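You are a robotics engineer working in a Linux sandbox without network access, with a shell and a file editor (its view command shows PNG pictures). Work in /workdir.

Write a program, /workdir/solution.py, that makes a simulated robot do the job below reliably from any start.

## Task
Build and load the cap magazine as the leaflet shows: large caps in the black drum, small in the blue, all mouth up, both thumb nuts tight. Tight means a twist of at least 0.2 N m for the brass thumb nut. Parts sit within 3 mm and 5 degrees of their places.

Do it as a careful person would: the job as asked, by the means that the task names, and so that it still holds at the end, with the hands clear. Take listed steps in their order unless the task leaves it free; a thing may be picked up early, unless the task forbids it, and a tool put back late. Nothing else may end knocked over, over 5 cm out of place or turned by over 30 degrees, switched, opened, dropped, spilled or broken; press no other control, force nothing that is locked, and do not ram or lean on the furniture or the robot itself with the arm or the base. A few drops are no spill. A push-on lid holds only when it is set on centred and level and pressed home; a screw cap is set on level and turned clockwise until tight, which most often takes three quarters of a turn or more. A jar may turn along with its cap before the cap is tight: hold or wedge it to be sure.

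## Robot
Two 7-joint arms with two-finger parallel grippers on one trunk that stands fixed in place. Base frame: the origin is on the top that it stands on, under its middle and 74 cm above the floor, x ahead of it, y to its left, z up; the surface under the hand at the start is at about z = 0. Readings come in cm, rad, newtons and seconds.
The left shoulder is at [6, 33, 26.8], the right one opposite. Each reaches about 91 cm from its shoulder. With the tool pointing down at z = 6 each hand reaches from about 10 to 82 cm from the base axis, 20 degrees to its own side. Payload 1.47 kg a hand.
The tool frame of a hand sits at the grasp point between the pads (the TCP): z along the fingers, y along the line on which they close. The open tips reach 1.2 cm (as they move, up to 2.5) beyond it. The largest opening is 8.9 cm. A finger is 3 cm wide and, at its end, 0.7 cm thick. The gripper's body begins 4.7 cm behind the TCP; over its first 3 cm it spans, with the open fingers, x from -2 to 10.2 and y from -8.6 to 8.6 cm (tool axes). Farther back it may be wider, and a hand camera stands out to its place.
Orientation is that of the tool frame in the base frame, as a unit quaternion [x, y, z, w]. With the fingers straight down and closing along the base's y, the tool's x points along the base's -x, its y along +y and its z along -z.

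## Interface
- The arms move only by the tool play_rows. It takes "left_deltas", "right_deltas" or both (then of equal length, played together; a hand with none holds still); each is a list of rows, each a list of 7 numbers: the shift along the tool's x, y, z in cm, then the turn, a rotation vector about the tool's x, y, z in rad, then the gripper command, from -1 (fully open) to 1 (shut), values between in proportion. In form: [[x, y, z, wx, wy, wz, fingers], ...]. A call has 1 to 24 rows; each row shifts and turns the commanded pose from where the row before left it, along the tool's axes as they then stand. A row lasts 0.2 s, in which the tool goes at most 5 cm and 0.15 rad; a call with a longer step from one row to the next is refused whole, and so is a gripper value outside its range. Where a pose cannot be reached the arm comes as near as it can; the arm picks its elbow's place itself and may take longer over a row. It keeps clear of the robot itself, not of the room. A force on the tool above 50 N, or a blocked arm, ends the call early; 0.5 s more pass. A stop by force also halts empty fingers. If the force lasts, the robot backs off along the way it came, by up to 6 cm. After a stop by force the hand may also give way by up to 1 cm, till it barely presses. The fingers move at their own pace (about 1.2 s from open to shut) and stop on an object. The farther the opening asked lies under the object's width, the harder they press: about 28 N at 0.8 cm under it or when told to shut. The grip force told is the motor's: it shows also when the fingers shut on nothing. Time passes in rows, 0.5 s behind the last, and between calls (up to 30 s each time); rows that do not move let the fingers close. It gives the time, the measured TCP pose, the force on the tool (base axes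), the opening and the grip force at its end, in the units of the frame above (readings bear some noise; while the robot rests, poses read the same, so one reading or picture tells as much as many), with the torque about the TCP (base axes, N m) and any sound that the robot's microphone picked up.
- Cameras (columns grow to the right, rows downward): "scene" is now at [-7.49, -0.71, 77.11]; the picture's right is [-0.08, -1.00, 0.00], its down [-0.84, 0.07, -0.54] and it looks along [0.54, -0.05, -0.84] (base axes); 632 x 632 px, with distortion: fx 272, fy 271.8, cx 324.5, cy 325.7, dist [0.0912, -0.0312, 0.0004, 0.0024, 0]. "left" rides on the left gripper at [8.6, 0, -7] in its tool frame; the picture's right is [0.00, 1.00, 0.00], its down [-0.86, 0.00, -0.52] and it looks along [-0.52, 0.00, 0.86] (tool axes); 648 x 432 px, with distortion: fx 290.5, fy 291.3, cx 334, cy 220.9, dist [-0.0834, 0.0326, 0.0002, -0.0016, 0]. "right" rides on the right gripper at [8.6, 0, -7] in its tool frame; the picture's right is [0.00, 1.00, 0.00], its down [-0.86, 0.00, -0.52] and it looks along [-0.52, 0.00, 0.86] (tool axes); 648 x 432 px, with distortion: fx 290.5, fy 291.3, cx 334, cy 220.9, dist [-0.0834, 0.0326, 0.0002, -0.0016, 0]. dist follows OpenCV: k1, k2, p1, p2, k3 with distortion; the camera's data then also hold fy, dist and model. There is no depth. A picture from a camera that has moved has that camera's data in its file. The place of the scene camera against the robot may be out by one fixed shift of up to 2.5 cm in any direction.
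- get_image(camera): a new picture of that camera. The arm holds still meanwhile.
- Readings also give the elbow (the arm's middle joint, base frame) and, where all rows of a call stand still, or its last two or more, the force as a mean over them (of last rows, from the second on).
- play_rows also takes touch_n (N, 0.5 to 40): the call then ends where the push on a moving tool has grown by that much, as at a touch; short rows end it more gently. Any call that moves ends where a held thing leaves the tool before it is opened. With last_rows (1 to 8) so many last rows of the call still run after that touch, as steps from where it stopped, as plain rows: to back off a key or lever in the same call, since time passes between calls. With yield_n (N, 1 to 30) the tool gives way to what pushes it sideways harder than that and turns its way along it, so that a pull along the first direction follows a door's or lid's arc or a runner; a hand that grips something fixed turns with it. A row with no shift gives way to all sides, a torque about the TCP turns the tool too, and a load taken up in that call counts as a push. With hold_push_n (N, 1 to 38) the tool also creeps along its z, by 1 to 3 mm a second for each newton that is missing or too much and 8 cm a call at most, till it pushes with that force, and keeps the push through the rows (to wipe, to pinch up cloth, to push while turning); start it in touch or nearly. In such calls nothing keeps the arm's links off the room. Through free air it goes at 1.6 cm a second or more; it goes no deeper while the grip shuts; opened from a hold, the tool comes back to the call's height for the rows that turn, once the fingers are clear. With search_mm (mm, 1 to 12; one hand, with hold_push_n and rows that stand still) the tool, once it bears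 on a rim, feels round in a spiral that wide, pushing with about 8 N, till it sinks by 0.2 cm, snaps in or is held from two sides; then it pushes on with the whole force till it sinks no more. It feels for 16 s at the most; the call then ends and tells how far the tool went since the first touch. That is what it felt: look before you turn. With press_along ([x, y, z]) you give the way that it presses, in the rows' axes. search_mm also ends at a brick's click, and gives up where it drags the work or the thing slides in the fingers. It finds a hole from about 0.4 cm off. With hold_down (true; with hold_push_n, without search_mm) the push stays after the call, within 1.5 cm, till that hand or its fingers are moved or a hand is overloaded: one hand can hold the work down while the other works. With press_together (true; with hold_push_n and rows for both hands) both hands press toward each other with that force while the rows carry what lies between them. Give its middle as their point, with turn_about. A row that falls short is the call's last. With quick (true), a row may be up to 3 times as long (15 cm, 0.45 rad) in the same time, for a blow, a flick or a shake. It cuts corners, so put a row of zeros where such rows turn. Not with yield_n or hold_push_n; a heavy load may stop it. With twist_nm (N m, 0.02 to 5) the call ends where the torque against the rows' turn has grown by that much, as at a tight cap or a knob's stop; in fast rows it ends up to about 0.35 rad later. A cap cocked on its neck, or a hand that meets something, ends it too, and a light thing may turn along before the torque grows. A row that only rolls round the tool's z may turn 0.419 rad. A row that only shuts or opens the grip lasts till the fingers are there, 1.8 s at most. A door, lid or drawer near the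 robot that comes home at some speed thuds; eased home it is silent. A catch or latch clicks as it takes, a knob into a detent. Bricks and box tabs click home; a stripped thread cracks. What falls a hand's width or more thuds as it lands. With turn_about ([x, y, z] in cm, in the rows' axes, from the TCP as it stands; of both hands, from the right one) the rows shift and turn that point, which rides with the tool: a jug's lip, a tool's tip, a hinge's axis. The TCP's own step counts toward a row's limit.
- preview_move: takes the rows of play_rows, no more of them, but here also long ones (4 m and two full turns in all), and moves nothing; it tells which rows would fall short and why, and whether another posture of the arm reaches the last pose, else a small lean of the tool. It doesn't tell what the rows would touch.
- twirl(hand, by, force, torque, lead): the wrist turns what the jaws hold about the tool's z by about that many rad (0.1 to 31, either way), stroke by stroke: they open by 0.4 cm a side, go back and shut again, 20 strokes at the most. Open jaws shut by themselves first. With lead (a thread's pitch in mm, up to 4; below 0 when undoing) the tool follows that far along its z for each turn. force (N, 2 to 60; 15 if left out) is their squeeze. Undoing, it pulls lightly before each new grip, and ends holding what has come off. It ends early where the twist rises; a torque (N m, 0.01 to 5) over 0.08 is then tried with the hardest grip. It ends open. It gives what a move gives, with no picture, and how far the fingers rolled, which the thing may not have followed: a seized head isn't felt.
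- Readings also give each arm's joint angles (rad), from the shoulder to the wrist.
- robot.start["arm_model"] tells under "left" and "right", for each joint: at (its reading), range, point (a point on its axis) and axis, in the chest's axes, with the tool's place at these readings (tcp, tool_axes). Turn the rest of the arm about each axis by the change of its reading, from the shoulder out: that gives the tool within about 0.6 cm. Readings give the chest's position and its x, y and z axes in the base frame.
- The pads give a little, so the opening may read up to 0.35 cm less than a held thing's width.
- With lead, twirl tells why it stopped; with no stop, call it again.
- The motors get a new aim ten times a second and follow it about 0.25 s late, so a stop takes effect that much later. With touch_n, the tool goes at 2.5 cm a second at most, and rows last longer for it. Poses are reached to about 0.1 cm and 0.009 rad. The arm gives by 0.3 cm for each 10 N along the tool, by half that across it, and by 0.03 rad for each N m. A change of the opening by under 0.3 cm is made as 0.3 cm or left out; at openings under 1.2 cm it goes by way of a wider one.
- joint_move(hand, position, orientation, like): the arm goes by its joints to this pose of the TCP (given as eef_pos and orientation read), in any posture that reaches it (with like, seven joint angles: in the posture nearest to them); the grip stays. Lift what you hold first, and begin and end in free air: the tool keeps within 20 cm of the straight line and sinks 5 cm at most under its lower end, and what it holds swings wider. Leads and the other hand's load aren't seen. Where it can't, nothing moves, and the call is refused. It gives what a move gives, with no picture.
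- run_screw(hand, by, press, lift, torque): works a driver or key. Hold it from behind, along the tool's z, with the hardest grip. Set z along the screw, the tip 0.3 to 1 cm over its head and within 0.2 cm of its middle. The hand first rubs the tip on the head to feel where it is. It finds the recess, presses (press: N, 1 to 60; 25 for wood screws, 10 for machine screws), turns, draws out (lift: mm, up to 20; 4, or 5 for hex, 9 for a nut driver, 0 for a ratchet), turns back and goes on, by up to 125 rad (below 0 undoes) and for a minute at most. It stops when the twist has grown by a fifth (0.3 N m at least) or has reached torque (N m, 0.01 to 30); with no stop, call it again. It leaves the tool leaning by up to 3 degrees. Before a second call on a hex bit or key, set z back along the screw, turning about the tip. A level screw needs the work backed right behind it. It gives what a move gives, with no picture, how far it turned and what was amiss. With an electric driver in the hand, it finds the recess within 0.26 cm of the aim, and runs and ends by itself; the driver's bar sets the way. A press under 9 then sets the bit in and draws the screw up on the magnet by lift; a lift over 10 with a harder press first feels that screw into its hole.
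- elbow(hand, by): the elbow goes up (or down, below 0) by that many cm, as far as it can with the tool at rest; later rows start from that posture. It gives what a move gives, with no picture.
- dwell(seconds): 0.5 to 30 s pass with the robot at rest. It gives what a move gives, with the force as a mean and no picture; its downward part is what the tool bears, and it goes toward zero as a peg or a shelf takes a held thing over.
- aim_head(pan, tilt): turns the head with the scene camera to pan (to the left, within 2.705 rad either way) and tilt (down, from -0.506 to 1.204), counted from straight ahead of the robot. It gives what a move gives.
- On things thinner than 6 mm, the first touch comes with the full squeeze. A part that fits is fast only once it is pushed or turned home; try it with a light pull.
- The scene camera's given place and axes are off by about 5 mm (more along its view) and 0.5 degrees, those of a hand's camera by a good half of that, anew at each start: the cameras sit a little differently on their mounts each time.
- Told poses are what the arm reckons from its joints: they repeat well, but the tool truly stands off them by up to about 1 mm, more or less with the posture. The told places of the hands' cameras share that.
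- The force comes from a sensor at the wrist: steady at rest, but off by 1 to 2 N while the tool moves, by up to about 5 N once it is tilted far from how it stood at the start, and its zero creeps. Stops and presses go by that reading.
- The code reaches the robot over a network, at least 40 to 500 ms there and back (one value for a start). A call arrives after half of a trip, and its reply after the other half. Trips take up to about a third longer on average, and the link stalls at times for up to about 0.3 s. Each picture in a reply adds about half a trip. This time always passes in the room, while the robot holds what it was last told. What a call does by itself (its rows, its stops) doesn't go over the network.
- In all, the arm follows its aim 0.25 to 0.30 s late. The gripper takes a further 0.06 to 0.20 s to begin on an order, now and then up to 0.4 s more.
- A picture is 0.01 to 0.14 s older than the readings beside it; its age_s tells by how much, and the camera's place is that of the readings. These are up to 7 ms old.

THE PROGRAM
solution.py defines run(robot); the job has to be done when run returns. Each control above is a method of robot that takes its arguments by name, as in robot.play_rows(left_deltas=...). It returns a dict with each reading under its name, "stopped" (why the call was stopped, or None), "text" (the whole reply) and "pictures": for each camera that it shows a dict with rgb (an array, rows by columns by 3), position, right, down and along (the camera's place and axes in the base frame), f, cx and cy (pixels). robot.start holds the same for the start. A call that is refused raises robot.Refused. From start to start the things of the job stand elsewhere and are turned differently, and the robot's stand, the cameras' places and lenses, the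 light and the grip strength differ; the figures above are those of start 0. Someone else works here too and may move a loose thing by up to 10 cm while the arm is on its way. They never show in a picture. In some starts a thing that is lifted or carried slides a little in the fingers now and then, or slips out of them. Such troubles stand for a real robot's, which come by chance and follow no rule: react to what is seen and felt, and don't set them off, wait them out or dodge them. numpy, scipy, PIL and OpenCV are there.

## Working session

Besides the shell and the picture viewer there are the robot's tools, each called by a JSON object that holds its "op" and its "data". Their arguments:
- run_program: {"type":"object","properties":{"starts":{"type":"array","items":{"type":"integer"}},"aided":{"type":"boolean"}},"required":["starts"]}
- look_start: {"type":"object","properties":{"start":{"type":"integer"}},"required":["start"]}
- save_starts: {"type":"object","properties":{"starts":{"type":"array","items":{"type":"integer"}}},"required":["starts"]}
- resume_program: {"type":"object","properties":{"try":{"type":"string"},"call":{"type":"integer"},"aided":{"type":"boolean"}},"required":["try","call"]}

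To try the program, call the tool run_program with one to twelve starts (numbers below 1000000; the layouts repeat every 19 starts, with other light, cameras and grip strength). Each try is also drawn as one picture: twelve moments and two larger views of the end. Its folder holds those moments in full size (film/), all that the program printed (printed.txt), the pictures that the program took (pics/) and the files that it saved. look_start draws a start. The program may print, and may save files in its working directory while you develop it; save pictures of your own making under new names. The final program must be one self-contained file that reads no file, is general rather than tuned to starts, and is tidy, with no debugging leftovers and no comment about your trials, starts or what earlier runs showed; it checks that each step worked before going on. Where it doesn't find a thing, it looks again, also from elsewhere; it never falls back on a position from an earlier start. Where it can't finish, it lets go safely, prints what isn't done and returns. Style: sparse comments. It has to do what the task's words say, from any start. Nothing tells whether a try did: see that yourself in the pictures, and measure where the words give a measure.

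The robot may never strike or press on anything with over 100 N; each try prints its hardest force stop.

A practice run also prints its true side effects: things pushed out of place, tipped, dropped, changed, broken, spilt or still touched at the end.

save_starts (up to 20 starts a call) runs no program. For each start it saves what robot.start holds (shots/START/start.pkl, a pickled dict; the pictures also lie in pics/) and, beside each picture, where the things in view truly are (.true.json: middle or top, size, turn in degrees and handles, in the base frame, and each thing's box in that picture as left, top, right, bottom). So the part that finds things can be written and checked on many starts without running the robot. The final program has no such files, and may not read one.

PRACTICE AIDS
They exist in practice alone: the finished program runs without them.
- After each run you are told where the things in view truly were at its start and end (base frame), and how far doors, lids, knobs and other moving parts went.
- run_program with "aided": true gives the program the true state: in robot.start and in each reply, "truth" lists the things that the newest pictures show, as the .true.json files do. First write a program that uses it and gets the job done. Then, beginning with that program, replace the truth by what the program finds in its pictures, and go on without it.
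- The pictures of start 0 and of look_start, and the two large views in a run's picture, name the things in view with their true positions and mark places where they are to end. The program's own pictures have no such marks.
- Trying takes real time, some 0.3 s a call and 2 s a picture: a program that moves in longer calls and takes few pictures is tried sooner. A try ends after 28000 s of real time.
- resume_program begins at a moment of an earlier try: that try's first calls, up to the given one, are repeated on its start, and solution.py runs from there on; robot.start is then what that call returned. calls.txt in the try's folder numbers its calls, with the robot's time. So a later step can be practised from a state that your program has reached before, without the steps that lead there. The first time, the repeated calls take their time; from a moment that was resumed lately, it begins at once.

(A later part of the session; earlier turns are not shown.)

{"op": "run_program", "data": {"starts": [78,79,80,82,85,86,87,90,93,94], "aided": true}}

```text
start 78: the program ran to its end; ended at 460 s after 338 calls; force stops 0; side effects: none; picture: runs/024_start78/film.png
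truly, at the start (base frame, cm): black drum middle [45.6, 9.0, 1.3], turned 180.0 degrees; large weld cap middle [22.7, -5.8, 1.0], turned 1.0 degrees; large weld cap middle [45.2, 20.8, 1.0], turned 128.0 degrees; large weld cap middle [37.1, 17.0, 1.0], turned 123.0 degrees; large weld cap middle [35.7, 5.9, 1.0], turned 34.0 degrees; large weld cap middle [14.2, 15.5, 1.0], turned -175.0 degrees; large weld cap middle [14.5, -12.1, 1.0], turned -38.0 degrees; blue drum middle [43.9, -44.4, 1.3], turned 82.0 degrees; small weld cap middle [43.2, -33.1, 0.8], turned -118.0 degrees; small weld cap middle [28.3, -26.9, 0.8], turned -121.0 degrees; small weld cap middle [48.4, -29.0, 0.8], turned -54.0 degrees; small weld cap middle [27.0, -6.8, 0.8], turned 82.0 degrees; clear cover middle [50.6, -11.4, 1.6], turned -102.0 degrees; brass thumb nut middle [22.0, -26.1, 0.9], turned -112.0 degrees; brass thumb nut middle [19.4, -33.3, 0.9], turned -133.0 degrees; leaflet middle [71.4, -16.8, 13.3], turned -91.0 degrees
truly, at the end (base frame, cm): black drum middle [35.0, -7.4, 2.7], turned 151.0 degrees; large weld cap middle [35.0, -11.0, 2.7], turned -73.0 degrees; large weld cap middle [31.8, -5.6, 2.7], turned 110.0 degrees; large weld cap middle [38.1, -5.6, 2.7], turned 103.0 degrees; large weld cap middle [38.2, -9.2, 2.7], turned 14.0 degrees; large weld cap middle [35.0, -3.8, 2.7], turned 136.0 degrees; large weld cap middle [31.9, -9.2, 2.7], turned -48.0 degrees; blue drum middle [35.0, -18.6, 2.7], turned 151.0 degrees; small weld cap middle [31.9, -20.5, 2.7], turned -91.0 degrees; small weld cap middle [38.1, -16.7, 2.7], turned -151.0 degrees; small weld cap middle [31.9, -16.9, 2.7], turned -35.0 degrees; small weld cap middle [34.9, -15.0, 2.7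], turned 11.0 degrees; small weld cap middle [38.1, -20.4, 2.7], turned -87.0 degrees; small weld cap middle [35.1, -22.2, 2.7], turned -75.0 degrees; clear cover middle [35.0, -13.0, 5.6], turned -90.0 degrees; brass thumb nut middle [22.0, -26.1, 0.9], turned -112.0 degrees
Not mounted: thumb nut, thumb nut. Last trouble: the arm fell short.
t 459.7 troubles {'the arm fell short': 14, 'there is no way to take the thumb nut': 1, 'there is no free way': 2, 'the fingers met something at the thumb n': 1}

start 79: the program ran to its end; ended at 751 s after 303 calls; force stops 0; side effects: none; picture: runs/024_start79/film.png
truly, at the start (base frame, cm): black drum middle [44.0, 26.0, 1.3], turned 15.0 degrees; large weld cap middle [13.8, 4.8, 1.0], turned -55.0 degrees; large weld cap middle [46.3, 38.5, 1.0], turned -27.0 degrees; large weld cap middle [19.1, 29.7, 1.0], turned 9.0 degrees; large weld cap middle [35.3, 35.6, 1.0], turned 22.0 degrees; large weld cap middle [37.1, -18.2, 1.0], turned 89.0 degrees; large weld cap middle [21.8, -19.2, 1.0], turned -159.0 degrees; blue drum middle [48.2, -15.8, 1.3], turned 1.0 degrees; small weld cap middle [46.9, -30.1, 0.8], turned 89.0 degrees; small weld cap middle [22.8, -6.2, 0.8], turned -26.0 degrees; small weld cap middle [21.3, 2.7, 0.8], turned 46.0 degrees; small weld cap middle [11.3, -23.9, 0.8], turned 12.0 degrees; small weld cap middle [16.5, -3.9, 0.8], turned -38.0 degrees; small weld cap middle [39.8, -22.5, 0.8], turned 34.0 degrees; clear cover middle [47.1, 2.3, 1.6], turned -94.0 degrees; brass thumb nut middle [13.3, 0.0, 0.9], turned -3.0 degrees
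truly, at the end (base frame, cm): black drum middle [35.0, 7.6, 2.7], turned -30.0 degrees; large weld cap middle [31.9, 5.8, 2.7], turned -27.0 degrees; large weld cap middle [31.9, 9.4, 2.7], turned -77.0 degrees; large weld cap middle [35.0, 11.3, 2.7], turned -31.0 degrees; large weld cap middle [38.1, 5.8, 2.7], turned -23.0 degrees; large weld cap middle [35.0, 4.1, 2.7], turned 103.0 degrees; large weld cap middle [38.2, 9.5, 2.7], turned 118.0 degrees; blue drum middle [35.0, -3.6, 2.7], turned 30.0 degrees; small weld cap middle [31.9, -5.3, 2.7], turned 132.0 degrees; small weld cap middle [38.2, -1.8, 2.7], turned -10.0 degrees; small weld cap middle [35.0, 0.0, 2.7], turned 59.0 degrees; small weld cap middle [35.0, -7.1, 2.7], turned 25.0 degrees; small weld cap middle [38.1, -5.4, 2.7], turned -65.0 degrees; small weld cap middle [31.9, -1.8, 2.7], turned 35.0 degrees; clear cover middle [35.0, 2.1, 5.6], turned -90.0 degrees; brass thumb nut middle [35.0, -3.6, 5.5], turned -55.0 degrees
The magazine is built and loaded, and both thumb nuts are tight.
t 751.1 troubles {'the arm fell short': 2}

start 80: the program ran to its end; ended at 753 s after 322 calls; force stops 0; side effects: none; picture: runs/024_start80/film.png
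truly, at the start (base frame, cm): black drum middle [45.0, 18.3, 1.3], turned -19.0 degrees; large weld cap middle [24.9, 8.1, 1.0], turned 82.0 degrees; large weld cap middle [43.7, 27.2, 1.0], turned -145.0 degrees; large weld cap middle [17.7, 2.7, 1.0], turned 96.0 degrees; large weld cap middle [34.1, 12.0, 1.0], turned -121.0 degrees; large weld cap middle [19.8, -3.8, 1.0], turned -150.0 degrees; large weld cap middle [13.9, 3.2, 1.0], turned 95.0 degrees; blue drum middle [49.1, -24.5, 1.3], turned 65.0 degrees; small weld cap middle [24.4, -11.0, 0.8], turned 160.0 degrees; small weld cap middle [21.1, -15.4, 0.8], turned 58.0 degrees; small weld cap middle [34.4, -37.3, 0.8], turned 61.0 degrees; small weld cap middle [28.3, -15.6, 0.8], turned 97.0 degrees; small weld cap middle [7.3, -17.4, 0.8], turned 43.0 degrees; small weld cap middle [13.2, -15.8, 0.8], turned 41.0 degrees; clear cover middle [49.9, -4.0, 1.6], turned -102.0 degrees; brass thumb nut middle [25.5, -1.4, 0.9], turned 58.0 degrees
truly, at the end (base frame, cm): black drum middle [35.0, 2.6, 2.7], turned -29.0 degrees; large weld cap middle [31.8, 0.7, 2.7], turned 71.0 degrees; large weld cap middle [31.8, 4.3, 2.7], turned -143.0 degrees; large weld cap middle [38.1, 4.4, 2.7], turned 100.0 degrees; large weld cap middle [38.1, 0.8, 2.7], turned -73.0 degrees; large weld cap middle [35.1, -1.1, 2.7], turned -165.0 degrees; large weld cap middle [34.9, 6.1, 2.7], turned 54.0 degrees; blue drum middle [35.0, -8.6, 2.7], turned 91.0 degrees; small weld cap middle [35.0, -5.0, 2.7], turned 152.0 degrees; small weld cap middle [38.1, -6.8, 2.7], turned 62.0 degrees; small weld cap middle [38.2, -10.4, 2.8], turned 112.0 degrees; small weld cap middle [35.1, -12.3, 2.7], turned 122.0 degrees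; small weld cap middle [31.9, -10.4, 2.7], turned 15.0 degrees; small weld cap middle [31.9, -6.9, 2.7], turned 1.0 degrees; clear cover middle [35.0, -3.1, 5.6], turned -90.0 degrees; brass thumb nut middle [35.0, 2.6, 5.5], turned 13.0 degrees
The magazine is built and loaded, and both thumb nuts are tight.
t 752.9 troubles {'slip': 1}

start 82: the program ran to its end; ended at 272 s after 134 calls; force stops 0; side effects: none; picture: runs/024_start82/film.png
truly, at the start (base frame, cm): black drum middle [47.2, 15.5, 1.3], turned -76.0 degrees; large weld cap middle [27.1, 4.7, 1.0], turned 58.0 degrees; large weld cap middle [35.8, 27.0, 1.0], turned -6.0 degrees; large weld cap middle [41.7, 7.0, 1.0], turned 76.0 degrees; large weld cap middle [23.6, -11.1, 1.0], turned 39.0 degrees; large weld cap middle [43.4, -0.3, 1.0], turned 91.0 degrees; blue drum middle [44.4, -30.7, 1.3], turned 161.0 degrees; small weld cap middle [42.5, -22.0, 0.8], turned 162.0 degrees; small weld cap middle [16.6, -16.5, 0.8], turned 47.0 degrees; small weld cap middle [20.7, -27.7, 0.8], turned -35.0 degrees; small weld cap middle [20.0, -15.6, 0.8], turned 44.0 degrees; small weld cap middle [48.8, -42.4, 0.8], turned -29.0 degrees; small weld cap middle [19.4, -8.2, 0.8], turned -152.0 degrees; clear cover middle [51.7, -8.5, 1.6], turned -94.0 degrees; brass thumb nut middle [26.3, -18.5, 0.9], turned 46.0 degrees; brass thumb nut middle [17.1, -0.8, 0.9], turned 67.0 degrees
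truly, at the end (base frame, cm): black drum middle [35.0, -2.4, 2.7], turned -90.0 degrees; large weld cap middle [31.9, -0.5, 2.7], turned 45.0 degrees; large weld cap middle [8.3, 1.3, 1.0], turned 174.0 degrees; large weld cap middle [38.1, -0.6, 2.7], turned -40.0 degrees; large weld cap middle [31.9, -4.1, 2.7], turned 60.0 degrees; large weld cap middle [35.0, -6.0, 2.7], turned 29.0 degrees; large weld cap middle [38.1, -4.2, 2.7], turned 44.0 degrees; blue drum middle [35.0, -13.6, 2.7], turned -150.0 degrees; small weld cap middle [42.5, -22.0, 0.8], turned 162.0 degrees; small weld cap middle [16.6, -16.5, 0.8], turned 47.0 degrees; small weld cap middle [20.7, -27.7, 0.8], turned -35.0 degrees; small weld cap middle [20.0, -15.6, 0.8], turned 44.0 degrees; small weld cap middle [48.8, -42.4, 0.8], turned -29.0 degrees; small weld cap middle [19.4, -8.2, 0.8], turned -152.0 degrees; clear cover middle [51.7, -8.5, 1.6], turned -94.0 degrees; brass thumb nut middle [26.3, -18.5, 0.9], turned 46.0 degrees
Not mounted: large cap, small cap, small cap, small cap, small cap, small cap, small cap, cover, thumb nut, thumb nut. Last trouble: there is no way to take a large cap.
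t 272.1 troubles {'there is no way to take a large cap': 18}

start 85: the program ran to its end; ended at 806 s after 300 calls; force stops 0; side effects: none; picture: runs/024_start85/film.png
truly, at the start (base frame, cm): black drum middle [70.1, -7.3, 1.3], turned -122.0 degrees; large weld cap middle [82.9, 14.6, 1.0], turned 111.0 degrees; large weld cap middle [64.1, -18.8, 1.0], turned -112.0 degrees; large weld cap middle [51.5, 23.6, 1.0], turned 19.0 degrees; large weld cap middle [83.4, 8.4, 1.0], turned 86.0 degrees; large weld cap middle [63.2, 8.9, 1.0], turned 108.0 degrees; large weld cap middle [58.8, 14.2, 1.0], turned -89.0 degrees; blue drum middle [25.7, -15.0, 1.3], turned 77.0 degrees; small weld cap middle [66.2, 17.5, 0.8], turned -98.0 degrees; small weld cap middle [32.9, 20.5, 0.8], turned 78.0 degrees; small weld cap middle [44.4, 8.4, 0.8], turned -47.0 degrees; small weld cap middle [39.5, 15.6, 0.8], turned 152.0 degrees; small weld cap middle [47.8, 8.6, 0.8], turned 41.0 degrees; small weld cap middle [16.7, 0.8, 0.8], turned -76.0 degrees; clear cover middle [46.2, -12.6, 1.6], turned -9.0 degrees; brass thumb nut middle [33.0, 28.2, 0.9], turned 62.0 degrees
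truly, at the end (base frame, cm): black drum middle [57.6, 0.0, 2.7], turned -120.0 degrees; large weld cap middle [59.5, 3.1, 2.7], turned 152.0 degrees; large weld cap middle [55.8, 3.1, 2.7], turned -79.0 degrees; large weld cap middle [59.4, -3.2, 2.7], turned -8.0 degrees; large weld cap middle [61.2, 0.0, 2.7], turned 121.0 degrees; large weld cap middle [55.8, -3.2, 2.7], turned 74.0 degrees; large weld cap middle [54.0, 0.0, 2.7], turned -103.0 degrees; blue drum middle [46.4, 0.0, 2.7], turned 60.0 degrees; small weld cap middle [44.6, -3.2, 2.7], turned -123.0 degrees; small weld cap middle [44.6, 3.1, 2.7], turned 58.0 degrees; small weld cap middle [48.2, -3.2, 2.7], turned -18.0 degrees; small weld cap middle [48.2, 3.1, 2.7], turned 139.0 degrees; small weld cap middle [50.0, 0.0, 2.7], turned 38.0 degrees; small weld cap middle [42.8, 0.0, 2.7], turned -47.0 degrees; clear cover middle [52.0, 0.0, 5.6], turned 0.0 degrees; brass thumb nut middle [57.6, 0.0, 5.5], turned 21.0 degrees
The magazine is built and loaded, and both thumb nuts are tight.
t 806.0 troubles {}

start 86: the program ran to its end; ended at 565 s after 381 calls; force stops 0; side effects: none; picture: runs/024_start86/film.png
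truly, at the start (base frame, cm): black drum middle [51.3, 16.0, 1.3], turned 42.0 degrees; large weld cap middle [27.8, -2.9, 1.0], turned -138.0 degrees; large weld cap middle [39.4, 21.9, 1.0], turned -111.0 degrees; large weld cap middle [27.3, -9.0, 1.0], turned 30.0 degrees; large weld cap middle [20.9, 23.6, 1.0], turned -14.0 degrees; large weld cap middle [14.2, -4.3, 1.0], turned -88.0 degrees; large weld cap middle [20.3, 7.9, 1.0], turned -132.0 degrees; blue drum middle [45.9, -28.0, 1.3], turned -67.0 degrees; small weld cap middle [28.3, -42.7, 0.8], turned -136.0 degrees; small weld cap middle [22.8, -9.7, 0.8], turned -56.0 degrees; small weld cap middle [21.8, -5.4, 0.8], turned -121.0 degrees; clear cover middle [51.6, -5.5, 1.6], turned -85.0 degrees; brass thumb nut middle [21.5, 0.9, 0.9], turned -170.0 degrees; brass thumb nut middle [43.9, -41.5, 0.9], turned -98.0 degrees; large cap holder middle [28.5, 14.5, 0.8], turned -90.0 degrees; small cap holder middle [28.5, -30.5, 0.7], turned -90.0 degrees
truly, at the end (base frame, cm): black drum middle [35.0, -2.4, 2.7], turned 30.0 degrees; large weld cap middle [35.0, 1.2, 2.7], turned 162.0 degrees; large weld cap middle [31.9, -4.2, 2.7], turned -131.0 degrees; large weld cap middle [31.9, -0.6, 2.7], turned 31.0 degrees; large weld cap middle [38.2, -0.6, 2.7], turned -2.0 degrees; large weld cap middle [35.0, -6.0, 2.7], turned 177.0 degrees; large weld cap middle [38.2, -4.2, 2.7], turned -170.0 degrees; blue drum middle [35.0, -13.6, 2.7], turned -32.0 degrees; small weld cap middle [31.8, -15.2, 2.7], turned -33.0 degrees; small weld cap middle [32.0, -11.6, 2.7], turned 48.0 degrees; small weld cap middle [38.1, -15.5, 2.7], turned -72.0 degrees; small weld cap middle [34.9, -17.2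, 2.7], turned 107.0 degrees; small weld cap middle [38.2, -12.0, 2.7], turned -69.0 degrees; small weld cap middle [35.2, -10.0, 2.7], turned -139.0 degrees; clear cover middle [51.6, -5.5, 1.6], turned -85.0 degrees; brass thumb nut middle [21.5, 0.9, 0.9], turned -170.0 degrees
Not mounted: small cap, small cap, cover, thumb nut, thumb nut. Last trouble: the small cap is not where it was.
t 565.0 troubles {'the fingers met something at the large c': 1, 'the small cap is not where it was': 4}

start 87: the program ran to its end; ended at 779 s after 364 calls; force stops 0; side effects: none; picture: runs/024_start87/film.png
truly, at the start (base frame, cm): black drum middle [47.9, 20.6, 1.3], turned -6.0 degrees; large weld cap middle [42.9, 11.7, 1.0], turned 11.0 degrees; large weld cap middle [20.4, 1.6, 1.0], turned -6.0 degrees; large weld cap middle [13.0, -2.8, 1.0], turned -96.0 degrees; large weld cap middle [20.0, 19.8, 1.0], turned -11.0 degrees; large weld cap middle [36.1, 22.2, 1.0], turned 180.0 degrees; large weld cap middle [20.7, 8.5, 1.0], turned 174.0 degrees; blue drum middle [51.9, -27.7, 1.3], turned -152.0 degrees; small weld cap middle [23.9, -16.4, 0.8], turned -146.0 degrees; small weld cap middle [26.8, 6.9, 0.8], turned 128.0 degrees; small weld cap middle [24.4, -12.0, 0.8], turned -24.0 degrees; small weld cap middle [14.7, -13.1, 0.8], turned -11.0 degrees; small weld cap middle [37.2, -25.0, 0.8], turned 143.0 degrees; small weld cap middle [25.8, -38.6, 0.8], turned -57.0 degrees; clear cover middle [49.5, -2.8, 1.6], turned -77.0 degrees; brass thumb nut middle [14.4, -19.9, 0.9], turned 108.0 degrees
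truly, at the end (base frame, cm): black drum middle [35.0, 2.6, 2.7], turned -29.0 degrees; large weld cap middle [38.1, 0.9, 2.7], turned 13.0 degrees; large weld cap middle [35.0, -1.0, 2.7], turned -20.0 degrees; large weld cap middle [34.9, 6.2, 2.7], turned -123.0 degrees; large weld cap middle [31.8, 4.3, 2.7], turned -44.0 degrees; large weld cap middle [38.0, 4.5, 2.7], turned 166.0 degrees; large weld cap middle [31.9, 0.8, 2.7], turned 172.0 degrees; blue drum middle [35.0, -8.6, 2.7], turned -90.0 degrees; small weld cap middle [31.9, -6.7, 2.7], turned -151.0 degrees; small weld cap middle [35.1, -5.0, 2.7], turned 49.0 degrees; small weld cap middle [38.1, -6.8, 2.7], turned -37.0 degrees; small weld cap middle [38.1, -10.4, 2.7], turned -67.0 degrees; small weld cap middle [31.9, -10.4, 2.7], turned 178.0 degrees; small weld cap middle [35.0, -12.2, 2.7], turned 35.0 degrees; clear cover middle [35.0, -3.0, 5.6], turned -90.0 degrees; brass thumb nut middle [14.4, -19.9, 0.9], turned 108.0 degrees
Not mounted: thumb nut. Last trouble: the arm fell short.
t 778.6 troubles {'the arm fell short': 8, 'there is no free way': 11}

start 90: the program ran to its end; ended at 581 s after 351 calls; force stops 0; side effects: none; picture: runs/024_start90/film.png
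truly, at the start (base frame, cm): black drum middle [51.1, 15.8, 1.3], turned 174.0 degrees; large weld cap middle [16.4, 20.1, 1.0], turned 65.0 degrees; large weld cap middle [21.0, 10.3, 1.0], turned -106.0 degrees; large weld cap middle [26.8, 24.4, 1.0], turned 175.0 degrees; large weld cap middle [45.1, 7.5, 1.0], turned 101.0 degrees; large weld cap middle [19.6, -5.7, 1.0], turned 49.0 degrees; large weld cap middle [20.0, 3.6, 1.0], turned 71.0 degrees; blue drum middle [46.6, -29.0, 1.3], turned -23.0 degrees; small weld cap middle [35.8, -28.0, 0.8], turned 76.0 degrees; small weld cap middle [11.9, -15.4, 0.8], turned -158.0 degrees; small weld cap middle [30.4, -39.0, 0.8], turned 50.0 degrees; small weld cap middle [22.6, -0.6, 0.8], turned 62.0 degrees; small weld cap middle [41.0, -41.6, 0.8], turned 151.0 degrees; small weld cap middle [21.7, -23.8, 0.8], turned -144.0 degrees; clear cover middle [49.4, -7.0, 1.6], turned -95.0 degrees; brass thumb nut middle [40.3, 10.3, 0.9], turned -152.0 degrees
truly, at the end (base frame, cm): black drum middle [35.0, -2.4, 2.7], turned 151.0 degrees; large weld cap middle [44.1, -25.4, 1.0], turned -155.0 degrees; large weld cap middle [38.1, -0.5, 2.7], turned -138.0 degrees; large weld cap middle [29.9, 6.0, 0.8], turned 179.0 degrees; large weld cap middle [38.1, -4.2, 2.7], turned 106.0 degrees; large weld cap middle [35.0, -6.0, 2.7], turned 22.0 degrees; large weld cap middle [31.8, -4.2, 2.7], turned 48.0 degrees; blue drum middle [35.0, -13.6, 2.7], turned 29.0 degrees; small weld cap middle [35.8, -28.0, 0.8], turned 76.0 degrees; small weld cap middle [11.9, -15.4, 0.8], turned -158.0 degrees; small weld cap middle [30.4, -39.0, 0.8], turned 50.0 degrees; small weld cap middle [22.6, -0.6, 0.8], turned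 62.0 degrees; small weld cap middle [41.0, -41.6, 0.8], turned 151.0 degrees; small weld cap middle [21.7, -23.8, 0.8], turned -144.0 degrees; clear cover middle [49.4, -7.0, 1.6], turned -95.0 degrees; brass thumb nut middle [40.3, 10.3, 0.9], turned -152.0 degrees
Not mounted: large cap, large cap, small cap, small cap, small cap, small cap, small cap, small cap, cover, thumb nut, thumb nut. Last trouble: stopped in row 7 (right hand): the held thing left the tool; the commanded pose is now the measured one.
t 580.5 troubles {'slip': 2}

start 93: the program ran to its end; ended at 864 s after 338 calls; force stops 0; side effects: none; picture: runs/024_start93/film.png
truly, at the start (base frame, cm): black drum middle [40.1, 6.7, 1.3], turned 85.0 degrees; large weld cap middle [53.0, 7.4, 1.0], turned -39.0 degrees; large weld cap middle [19.8, -3.9, 1.0], turned 32.0 degrees; large weld cap middle [21.6, 14.4, 1.0], turned 1.0 degrees; large weld cap middle [23.0, 19.3, 1.0], turned -174.0 degrees; large weld cap middle [20.1, 9.0, 1.0], turned -61.0 degrees; large weld cap middle [23.3, -21.1, 1.0], turned -61.0 degrees; blue drum middle [46.8, -41.9, 1.3], turned 40.0 degrees; small weld cap middle [31.7, -26.7, 0.8], turned -162.0 degrees; small weld cap middle [27.2, -19.8, 0.8], turned -59.0 degrees; small weld cap middle [24.5, -14.8, 0.8], turned 149.0 degrees; small weld cap middle [16.7, -31.4, 0.8], turned -132.0 degrees; small weld cap middle [22.2, -10.5, 0.8], turned -76.0 degrees; small weld cap middle [18.8, -35.9, 0.8], turned -124.0 degrees; clear cover middle [48.3, -12.0, 1.6], turned -91.0 degrees; brass thumb nut middle [26.3, -4.4, 0.9], turned 131.0 degrees
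truly, at the end (base frame, cm): black drum middle [35.0, -7.4, 2.7], turned 90.0 degrees; large weld cap middle [31.9, -9.2, 2.7], turned -131.0 degrees; large weld cap middle [38.1, -9.2, 2.7], turned 3.0 degrees; large weld cap middle [31.9, -5.6, 2.7], turned -28.0 degrees; large weld cap middle [38.1, -5.6, 2.7], turned -75.0 degrees; large weld cap middle [35.0, -11.0, 2.7], turned -45.0 degrees; blue drum middle [35.0, -18.6, 2.7], turned 90.0 degrees; small weld cap middle [35.0, -22.2, 2.7], turned -49.0 degrees; small weld cap middle [31.9, -16.8, 2.7], turned -59.0 degrees; small weld cap middle [38.1, -16.8, 2.7], turned 134.0 degrees; small weld cap middle [31.9, -20.4, 2.7], turned -119.0 degrees; small weld cap middle [35.0, -15.0, 2.7], turned -106.0 degrees; small weld cap middle [38.1, -20.3, 2.7], turned -120.0 degrees; clear cover middle [35.0, -13.0, 5.6], turned -90.0 degrees; brass thumb nut middle [35.0, -7.4, 5.5], turned 90.0 degrees; brass thumb nut middle [35.0, -18.6, 5.5], turned -106.0 degrees
The magazine is built and loaded, and both thumb nuts are tight.
t 863.5 troubles {'the fingers did not close well on a smal': 1, 'the small cap is not where it was': 1}

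start 94: the program ran to its end; ended at 859 s after 308 calls; force stops 0; side effects: none; picture: runs/024_start94/film.png
truly, at the start (base frame, cm): black drum middle [42.2, 2.3, 1.3], turned -100.0 degrees; large weld cap middle [22.6, -15.5, 1.0], turned -4.0 degrees; large weld cap middle [19.0, -24.1, 1.0], turned 27.0 degrees; large weld cap middle [13.4, 3.9, 1.0], turned 17.0 degrees; large weld cap middle [14.3, -8.3, 1.0], turned -115.0 degrees; large weld cap middle [6.7, -12.3, 1.0], turned -167.0 degrees; large weld cap middle [36.3, -6.5, 1.0], turned 114.0 degrees; blue drum middle [45.6, -45.8, 1.3], turned -131.0 degrees; small weld cap middle [22.4, -26.4, 0.8], turned 115.0 degrees; small weld cap middle [25.5, -22.5, 0.8], turned -135.0 degrees; small weld cap middle [34.9, -37.6, 0.8], turned 93.0 degrees; small weld cap middle [27.8, -28.3, 0.8], turned 45.0 degrees; clear cover middle [47.9, -19.0, 1.6], turned -96.0 degrees; brass thumb nut middle [30.4, 11.4, 0.9], turned -123.0 degrees; leaflet middle [67.7, -29.1, 13.3], turned -89.0 degrees; large cap holder middle [28.5, -0.5, 0.8], turned -90.0 degrees
truly, at the end (base frame, cm): black drum middle [35.0, -17.4, 2.7], turned -89.0 degrees; large weld cap middle [35.0, -21.0, 2.7], turned -36.0 degrees; large weld cap middle [38.2, -15.6, 2.7], turned 10.0 degrees; large weld cap middle [31.9, -15.7, 2.7], turned -28.0 degrees; large weld cap middle [31.9, -19.3, 2.7], turned -142.0 degrees; large weld cap middle [35.0, -13.9, 2.7], turned 89.0 degrees; large weld cap middle [38.2, -19.2, 2.7], turned 103.0 degrees; blue drum middle [35.0, -28.6, 2.7], turned -90.0 degrees; small weld cap middle [38.1, -30.3, 2.7], turned -149.0 degrees; small weld cap middle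 [35.0, -25.0, 2.7], turned -90.0 degrees; small weld cap middle [31.9, -26.7, 2.7], turned 0.0 degrees; small weld cap middle [31.9, -30.4, 2.7], turned -31.0 degrees; small weld cap middle [35.0, -32.2, 2.7], turned 105.0 degrees; small weld cap middle [38.1, -26.8, 2.7], turned 8.0 degrees; clear cover middle [35.0, -23.0, 5.6], turned -90.0 degrees; brass thumb nut middle [35.0, -17.4, 5.5], turned 176.0 degrees
The magazine is built and loaded, and both thumb nuts are tight.
t 858.8 troubles {}
```

```bash
cd /workdir
awk '/=== fill thumb/{f=1} f{print}' runs/024_start78/log.txt | cut -c1-260 | head -42
```

```text
=== fill thumb nut [35.02 -7.34  4.6 ] yaw -0.0 tilt 0.0
  plan thumb nut [ 22.02 -26.01   0.9 ] ('left', np.float64(4.11), '[ 22.02 -26.01   3.09] yaw 105.0 tilt 0.0', '')
  plan thumb nut [ 19.42 -33.19   0.9 ] ('right', np.float64(10.42), '[ 20.7  -33.19   3.05] yaw 180.0 tilt 31.5', 'RESCUE w 2.70')
[257] t=354.2 joint_move r n=0  [ 20.05 -60.66  39.1 ] yaw 116.7 tilt 0.3 w=3.33 gf=0.1 F=[0.3, -0.2, -0.3] q=[-1.1, -0.5, -0.0, 2.1, 0.0, 1.6, 0.0]  
[258] t=355.8 play_rows l n=1  [20.1  60.65 38.97] yaw -117.1 tilt 0.2 w=3.64 gf=0.2 F=[0.1, 0.2, -0.1] q=[-1.1, -0.5, -0.0, 2.1, -0.0, 1.6, 0.0]  
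[259] t=359.4 joint_move l n=0  [36.93 33.04 39.01] yaw -180.0 tilt 0.1 w=3.64 gf=0.1 F=[0.0, 0.2, -0.2] q=[-0.0, -0.5, 0.0, 2.1, 0.0, 1.6, -0.0]  
[260] joint_move REFUSED it found no way there; nothing moved
[261] t=363.7 play_rows l n=17  [ 22.45 -23.69   8.68] yaw 108.0 tilt 0.1 w=3.64 gf=0.1 F=[0.0, 0.0, -0.1] q=[0.8, 0.7, 0.6, 1.7, -0.5, 1.0, 0.3]  {'left hand out of reach, approached as far as the arm can': 'row 16 (row 16: the arm would meet the other arm; s
  TROUBLE in go: the arm fell short
  plan thumb nut [ 22.02 -26.01   0.9 ] ('left', np.float64(2.69), '[ 22.02 -26.01   3.09] yaw 135.0 tilt 0.0', '')
  plan thumb nut [ 19.42 -33.19   0.9 ] ('left', np.float64(10.36), '[ 20.65 -32.86   3.05] yaw -165.0 tilt 31.5', 'RESCUE w 2.70')
[262] t=365.1 play_rows l n=5  [ 22.49 -23.74   8.54] yaw 108.6 tilt 0.2 w=3.64 gf=0.1 F=[0.0, 0.2, 0.1] q=[0.8, 0.7, 0.6, 1.7, -0.5, 1.0, 0.3]  {'left hand out of reach, approached as far as the arm can': 'row 1 (row 1: the arm would meet the other arm; short
  TROUBLE in go: the arm fell short
  plan thumb nut [ 22.02 -26.01   0.9 ] ('left', np.float64(2.71), '[ 22.02 -26.01   3.09] yaw 75.0 tilt 0.0', '')
  plan thumb nut [ 19.42 -33.19   0.9 ] ('left', np.float64(10.36), '[ 20.65 -32.86   3.05] yaw -165.0 tilt 31.5', 'RESCUE w 2.70')
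[263] t=366.5 play_rows l n=6  [ 22.48 -23.74   8.55] yaw 108.6 tilt 0.1 w=3.64 gf=0.1 F=[-0.1, 0.2, 0.0] q=[0.8, 0.7, 0.6, 1.7, -0.5, 1.0, 0.3]  {'left hand out of reach, approached as far as the arm can': 'row 1 (row 1: the arm would meet the other arm; shor
  TROUBLE in go: the arm fell short
  plan thumb nut [ 22.02 -26.01   0.9 ] ('left', np.float64(2.79), '[ 22.02 -26.01   3.09] yaw 165.0 tilt 0.0', '')
  plan thumb nut [ 19.42 -33.19   0.9 ] ('left', np.float64(10.36), '[ 20.65 -32.86   3.05] yaw -165.0 tilt 31.5', 'RESCUE w 2.70')
[264] joint_move REFUSED it found no way there; nothing moved
[265] t=368.1 play_rows l n=2  [ 22.49 -23.74   8.55] yaw 108.6 tilt 0.1 w=3.64 gf=0.0 F=[-0.1, 0.2, -0.1] q=[0.8, 0.7, 0.6, 1.7, -0.5, 1.0, 0.3]  {'left hand out of reach, approached as far as the arm can': 'row 1 (row 1: the arm would meet the other arm; sho
[266] joint_move REFUSED it found no way there; nothing moved
[267] t=369.1 play_rows l n=3  [ 22.49 -23.74   8.55] yaw 108.6 tilt 0.2 w=3.64 gf=0.0 F=[0.0, 0.2, -0.1] q=[0.8, 0.7, 0.6, 1.7, -0.5, 1.0, 0.3]  {'left hand out of reach, approached as far as the arm can': 'row 1 (row 1: the arm would meet the other arm; shor
[268] joint_move REFUSED it found no way there; nothing moved
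[269] t=370.3 play_rows l n=9  [ 22.48 -23.74   8.55] yaw 108.6 tilt 0.1 w=3.64 gf=0.1 F=[-0.1, 0.0, -0.1] q=[0.8, 0.7, 0.6, 1.7, -0.5, 1.0, 0.3]  {'left hand out of reach, approached as far as the arm can': 'row 1 (row 1: the arm would meet the other arm; sho
  TROUBLE in go: the arm fell short
  plan thumb nut [ 22.02 -26.01   0.9 ] ('left', np.float64(2.9), '[ 22.02 -26.01   3.09] yaw -165.0 tilt 0.0', '')
  plan thumb nut [ 19.42 -33.19   0.9 ] ('left', np.float64(10.36), '[ 20.65 -32.86   3.05] yaw -165.0 tilt 31.5', 'RESCUE w 2.70')
[270] joint_move REFUSED it found no way there; nothing moved
[271] t=371.9 play_rows l n=2  [ 22.48 -23.74   8.55] yaw 108.6 tilt 0.1 w=3.64 gf=0.1 F=[0.0, 0.1, 0.0] q=[0.8, 0.7, 0.6, 1.7, -0.5, 1.0, 0.3]  {'left hand out of reach, approached as far as the arm can': 'row 1 (row 1: the arm would meet the other arm; short
[272] joint_move REFUSED it found no way there; nothing moved
[273] t=373.0 play_rows l n=3  [ 22.48 -23.74   8.55] yaw 108.6 tilt 0.1 w=3.64 gf=0.0 F=[0.1, 0.2, 0.0] q=[0.8, 0.7, 0.6, 1.7, -0.5, 1.0, 0.3]  {'left hand out of reach, approached as far as the arm can': 'row 1 (row 1: the arm would meet the other arm; short
[274] joint_move REFUSED it found no way there; nothing moved
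[275] t=374.2 play_rows l n=12  [ 22.49 -23.74   8.55] yaw 108.6 tilt 0.1 w=3.64 gf=0.1 F=[0.0, 0.1, -0.1] q=[0.8, 0.7, 0.6, 1.7, -0.5, 1.0, 0.3]  {'left hand out of reach, approached as far as the arm can': 'row 1 (row 1: the arm would meet the other arm; sho
  TROUBLE in go: the arm fell short
  plan thumb nut [ 22.02 -26.01   0.9 ] ('left', np.float64(3.0), '[ 22.02 -26.01   3.09] yaw -135.0 tilt 0.0', '')
  plan thumb nut [ 19.42 -33.19   0.9 ] ('left', np.float64(10.36), '[ 20.65 -32.86   3.05] yaw -165.0 tilt 31.5', 'RESCUE w 2.70')
[276] joint_move REFUSED it found no way there; nothing moved
[277] t=375.8 play_rows l n=2  [ 22.48 -23.74   8.55] yaw 108.6 tilt 0.1 w=3.64 gf=0.0 F=[0.0, 0.1, -0.1] q=[0.8, 0.7, 0.6, 1.7, -0.5, 1.0, 0.3]  {'left hand out of reach, approached as far as the arm can': 'row 1 (row 1: the arm would meet the other arm; shor
[278] joint_move REFUSED it found no way there; nothing moved
[279] t=376.8 play_rows l n=3  [ 22.48 -23.74   8.55] yaw 108.6 tilt 0.1 w=3.64 gf=0.1 F=[0.0, 0.1, -0.1] q=[0.8, 0.7, 0.6, 1.7, -0.5, 1.0, 0.3]  {'left hand out of reach, approached as far as the arm can': 'row 1 (row 1: the arm would meet the other arm; shor
[280] joint_move REFUSED it found no way there; nothing moved
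```

```bash
cd /workdir && grep -h "out of reach" runs/02[034]*/log.txt | sed -E 's/.*play_rows (.) n=[0-9]+ (\{[^}]*\})? *(\[[^]]*\]) yaw ([-0-9.]+) tilt ([0-9.]+) w=([0-9.]+).*q=(\[[^]]*\]).*row [0-9]+: ([^;]*);.*/\1 \3 yaw \4 tilt \5 w \6 q=\7 \8/' | awk '{k=$1 int($3) int($4)} !(k in s){s[k]=1; print}' | cut -c1-200 | head -20; grep -h "preview" runs/02[034]*/log.txt | grep -v "every row" | cut -c1-260 | head -5; echo; grep -v "^\[" runs/024_start86/log.txt | awk '/=== fill blue/{f=1} /=== fill large/{f=0} /=== fill small/{f=1} f{print}' | grep -v "plan \|absorb" | cut -c1-160
```

```text
r [ 7.49 11.18 22.31] yaw -1.0 tilt 33.6 w 8.88 q=[1.0, 0.0, 0.3, 2.1, 0.6, 1.3, -2.1] the arm would meet the other arm
r [15.49 17.11 20.9 ] yaw -179.9 tilt 8.7 w 8.88 q=[1.2, 0.2, 0.2, 1.9, 0.1, 1.1, 1.3] the arm would meet the other arm
l [15.95 28.46 10.48] yaw 165.2 tilt 31.6 w 2.48 q=[0.3, -0.6, 0.0, 3.0, 0.0, 1.4, 0.1] the arm would meet the robot's body
l [15.84 28.22  9.72] yaw 143.1 tilt 33.9 w 2.48 q=[0.5, -0.5, 0.1, 2.9, -0.0, 1.3, -0.1] the arm would meet the robot's body
l [ 22.45 -23.69   8.68] yaw 108.0 tilt 0.1 w 3.64 q=[0.8, 0.7, 0.6, 1.7, -0.5, 1.0, 0.3] the arm would meet the other arm
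l [ 21.94 -25.64   7.72] yaw -13.9 tilt 0.3 w 3.64 q=[0.9, 0.7, 0.5, 1.6, -0.4, 0.9, -1.9] the arm would meet the other arm
l [ 22.01 -25.89   6.08] yaw -14.6 tilt 0.0 w 3.64 q=[0.9, 0.7, 0.5, 1.6, -0.4, 0.9, -1.8] the arm would meet the other arm
l [ 16.96 -18.16  22.19] yaw 1.2 tilt 33.6 w 8.89 q=[0.9, 0.4, 0.3, 1.7, 0.5, 1.4, -2.1] the arm would meet the other arm
r [13.56 15.21 22.23] yaw -1.7 tilt 33.2 w 8.88 q=[0.9, 0.2, 0.3, 1.9, 0.5, 1.3, -2.1] the arm would meet the other arm
l [ 15.22 -17.     8.93] yaw 23.1 tilt 0.5 w 3.53 q=[0.9, 0.4, 0.6, 2.1, -0.3, 0.8, -1.2] the arm would meet the other arm
l [ 15.28 -16.94   9.08] yaw -4.8 tilt 0.1 w 3.53 q=[0.9, 0.3, 0.5, 2.1, -0.2, 0.8, -1.7] the arm would meet the other arm

=== fill blue drum [ 35.08 -13.57   1.4 ] yaw -0.2 tilt 0.0
  examine blue drum [ 45.94 -28.03   0.  ] yaw 22.9 tilt 0.0 0.73 moved 0.15 TRUE blue drum d=[-0.04  0.03  0.  ] dyaw 0.1 tilt 0
  held blue drum fit shift [-0.   -0.   -0.02] -0.2 TRUE blue drum d=[-0.02 -0.   -0.04] dyaw 0.5 tilt 0
  confirm True ['TRUE blue drum d=[-0.08 -0.03  0.  ] dyaw 1.2 tilt 0'] []
=== fill small cap [35.09 -9.97  1.9 ] yaw 89.8 tilt 0.0
  examine small cap [21.92 -5.33  0.  ] yaw -0.0 tilt 0.0 0.78 moved 0.06 TRUE small weld cap d=[-0.12 -0.07 -0.  ] dyaw 0.0 tilt 0
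  held small cap fit shift [0. 0. 0.] 0.0 TRUE small weld cap d=[ 0.06 -0.06  0.02] dyaw 0.0 tilt 1
  confirm True ['TRUE small weld cap d=[-0.09 -0.03  0.  ] dyaw 0.0 tilt 0'] []
=== fill small cap [ 38.2  -11.78   1.9 ] yaw 29.8 tilt 0.0
  examine small cap [23.03 -9.54  0.  ] yaw -0.0 tilt 0.0 0.73 moved 0.12 TRUE small weld cap d=[-0.23 -0.16 -0.  ] dyaw 0.0 tilt 0
  held small cap fit shift [0. 0. 0.] 0.0 TRUE small weld cap d=[-0.17 -0.13  0.06] dyaw 0.0 tilt 1
  confirm True ['TRUE small weld cap d=[-0.1   0.08  0.  ] dyaw 0.0 tilt 0'] []
=== fill small cap [ 31.96 -11.76   1.9 ] yaw 149.8 tilt 0.0
  examine small cap [ 18.24 -11.33   0.  ] yaw -0.0 tilt 0.0 0.79 moved 0.09 TRUE small weld cap d=[-0.04  0.03 -0.  ] dyaw 0.0 tilt 0
  held small cap fit shift [0. 0. 0.] 0.0 TRUE small weld cap d=[-0.02 -0.03  0.04] dyaw 0.0 tilt 0
  confirm True ['TRUE small weld cap d=[-0.06  0.06  0.  ] dyaw 0.0 tilt 0'] []
=== fill small cap [ 38.19 -15.38   1.9 ] yaw -30.2 tilt 0.0
  examine small cap [ 13.05 -15.65   0.  ] yaw -0.0 tilt 0.0 0.78 moved 0.12 TRUE small weld cap d=[-0.05 -0.05 -0.  ] dyaw 0.0 tilt 0
  held small cap fit shift [0. 0. 0.] 0.0 TRUE small weld cap d=[ 0.09 -0.12  0.02] dyaw 0.0 tilt 1
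  steadied TRUE small weld cap d=[0.11 0.28 0.1 ] dyaw 0.0 tilt 13
  confirm True ['TRUE small weld cap d=[0.01 0.28 0.1 ] dyaw 0.0 tilt 8'] []
=== fill small cap [ 31.95 -15.36   1.9 ] yaw -150.2 tilt 0.0
  examine small cap [ 28.43 -42.76   0.  ] yaw -0.0 tilt 0.0 0.76 moved 0.24 TRUE small weld cap d=[-0.13  0.06 -0.  ] dyaw 0.0 tilt 0
  held small cap fit shift [0. 0. 0.] 0.0 TRUE small weld cap d=[-0.13 -0.1   0.07] dyaw 0.0 tilt 0
  steadied TRUE small weld cap d=[-0.25  0.26  0.1 ] dyaw 0.0 tilt 15
  confirm False ['TRUE small weld cap d=[-0.25  0.26  0.  ] dyaw 0.0 tilt 0'] []
  examine small cap [ 31.97 -15.04   2.2 ] yaw -150.2 tilt 0.0 0.77 moved 0.33 TRUE small weld cap d=[-0.27 -0.06 -0.3 ] dyaw 0.0 tilt 0
  examine small cap [ 31.97 -15.06   2.2 ] yaw -150.2 tilt 0.0 0.8 moved 0.03 TRUE small weld cap d=[-0.27 -0.04 -0.3 ] dyaw 0.0 tilt 0
  free place 0.0054207006483295225 [ 19.55 -10.45  -0.05] yaw -120.3 tilt 0.0
  examine small cap [ 19.46 -10.62   0.  ] yaw -0.0 tilt 0.0 0.75 moved 0.03 TRUE small weld cap d=[-0.16 -0.08 -0.  ] dyaw 0.0 tilt 0
  steadied TRUE small weld cap d=[-0.16 -0.08 -0.  ] dyaw 0.0 tilt 0
  held small cap fit shift [ 0.    0.   -0.16] 0.0 TRUE small weld cap d=[0.03 0.01 0.06] dyaw 0.0 tilt 1
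  steadied TRUE small weld cap d=[-0.25  0.26  0.1 ] dyaw 0.0 tilt 5
  confirm True ['TRUE small weld cap d=[-0.25  0.26  0.  ] dyaw 0.0 tilt 0'] []
=== fill small cap [ 35.07 -17.17   1.9 ] yaw -90.2 tilt 0.0
  examine small cap [ 12.85 -25.     0.  ] yaw -0.0 tilt 0.0 0.78 moved 0.09 TRUE small weld cap d=[-0.15 -0.1  -0.  ] dyaw 0.0 tilt 0
  held small cap fit shift [0. 0. 0.] 0.0 TRUE small weld cap d=[-0.03 -0.14  0.02] dyaw 0.0 tilt 1
  confirm True ['TRUE small weld cap d=[-0.27 -0.03  0.  ] dyaw 0.0 tilt 0'] []
  confirm False ['TRUE large weld cap d=[-0.1  -0.03  0.  ] dyaw 0.0 tilt 0'] [0, 0, 0, 0, 0, 0, 0, 0, 0, 0, 0, 0, 0, 0, 0, 0]
=== fill small cap [35.09 -9.97  1.9 ] yaw 89.8 tilt 0.0
  TROUBLE in examine: the small cap is not where it was
=== fill small cap [ 38.2  -11.78   1.9 ] yaw 29.8 tilt 0.0
  examine small cap [ 32.34 -11.67   2.8 ] yaw -0.0 tilt 0.0 0.81 moved 0.07 TRUE small weld cap d=[-0.24  0.07 -0.9 ] dyaw 0.0 tilt 0
  TROUBLE in examine: the small cap is not where it was
  TROUBLE in examine: the small cap is not where it was
  examine small cap [ 38.87 -11.9    2.8 ] yaw -0.0 tilt 0.0 0.74 moved 0.4 TRUE small weld cap d=[-0.57 -0.1  -0.9 ] dyaw 0.0 tilt 0
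  examine small cap [ 38.96 -12.05   2.8 ] yaw -0.0 tilt 0.0 0.75 moved 0.17 TRUE small weld cap d=[-0.66  0.05 -0.9 ] dyaw 0.0 tilt 0
  free place -0.0020080294295962016 [ 49.59 -25.38  -0.05] yaw -15.1 tilt 0.0
  examine small cap [ 49.04 -25.16   0.  ] yaw -0.0 tilt 0.0 0.78 moved 0.01 TRUE small weld cap d=[-0.04  0.06 -0.  ] dyaw 0.0 tilt 0
  steadied TRUE small weld cap d=[-0.04  0.06 -0.  ] dyaw 0.0 tilt 0
  held small cap fit shift [ 0.    0.   -0.15] 0.0 TRUE small weld cap d=[0.07 0.01 0.06] dyaw 0.0 tilt 1
  confirm True ['TRUE small weld cap d=[ 0.   -0.22  0.  ] dyaw 0.0 tilt 0'] []
  confirm False ['TRUE large weld cap d=[-0.1  -0.03  0.  ] dyaw 0.0 tilt 0'] [0, 0, 0, 0, 0, 0, 0, 0, 0, 0, 0, 0, 0, 0, 0, 0]
=== fill small cap [ 31.96 -11.76   1.9 ] yaw 149.8 tilt 0.0
  TROUBLE in examine: the small cap is not where it was
  confirm False ['TRUE large weld cap d=[-0.1  -0.03  0.  ] dyaw 0.0 tilt 0'] [0, 0, 0, 0, 0, 0, 0, 0, 0, 0, 0, 0, 0, 0, 0, 0]
```

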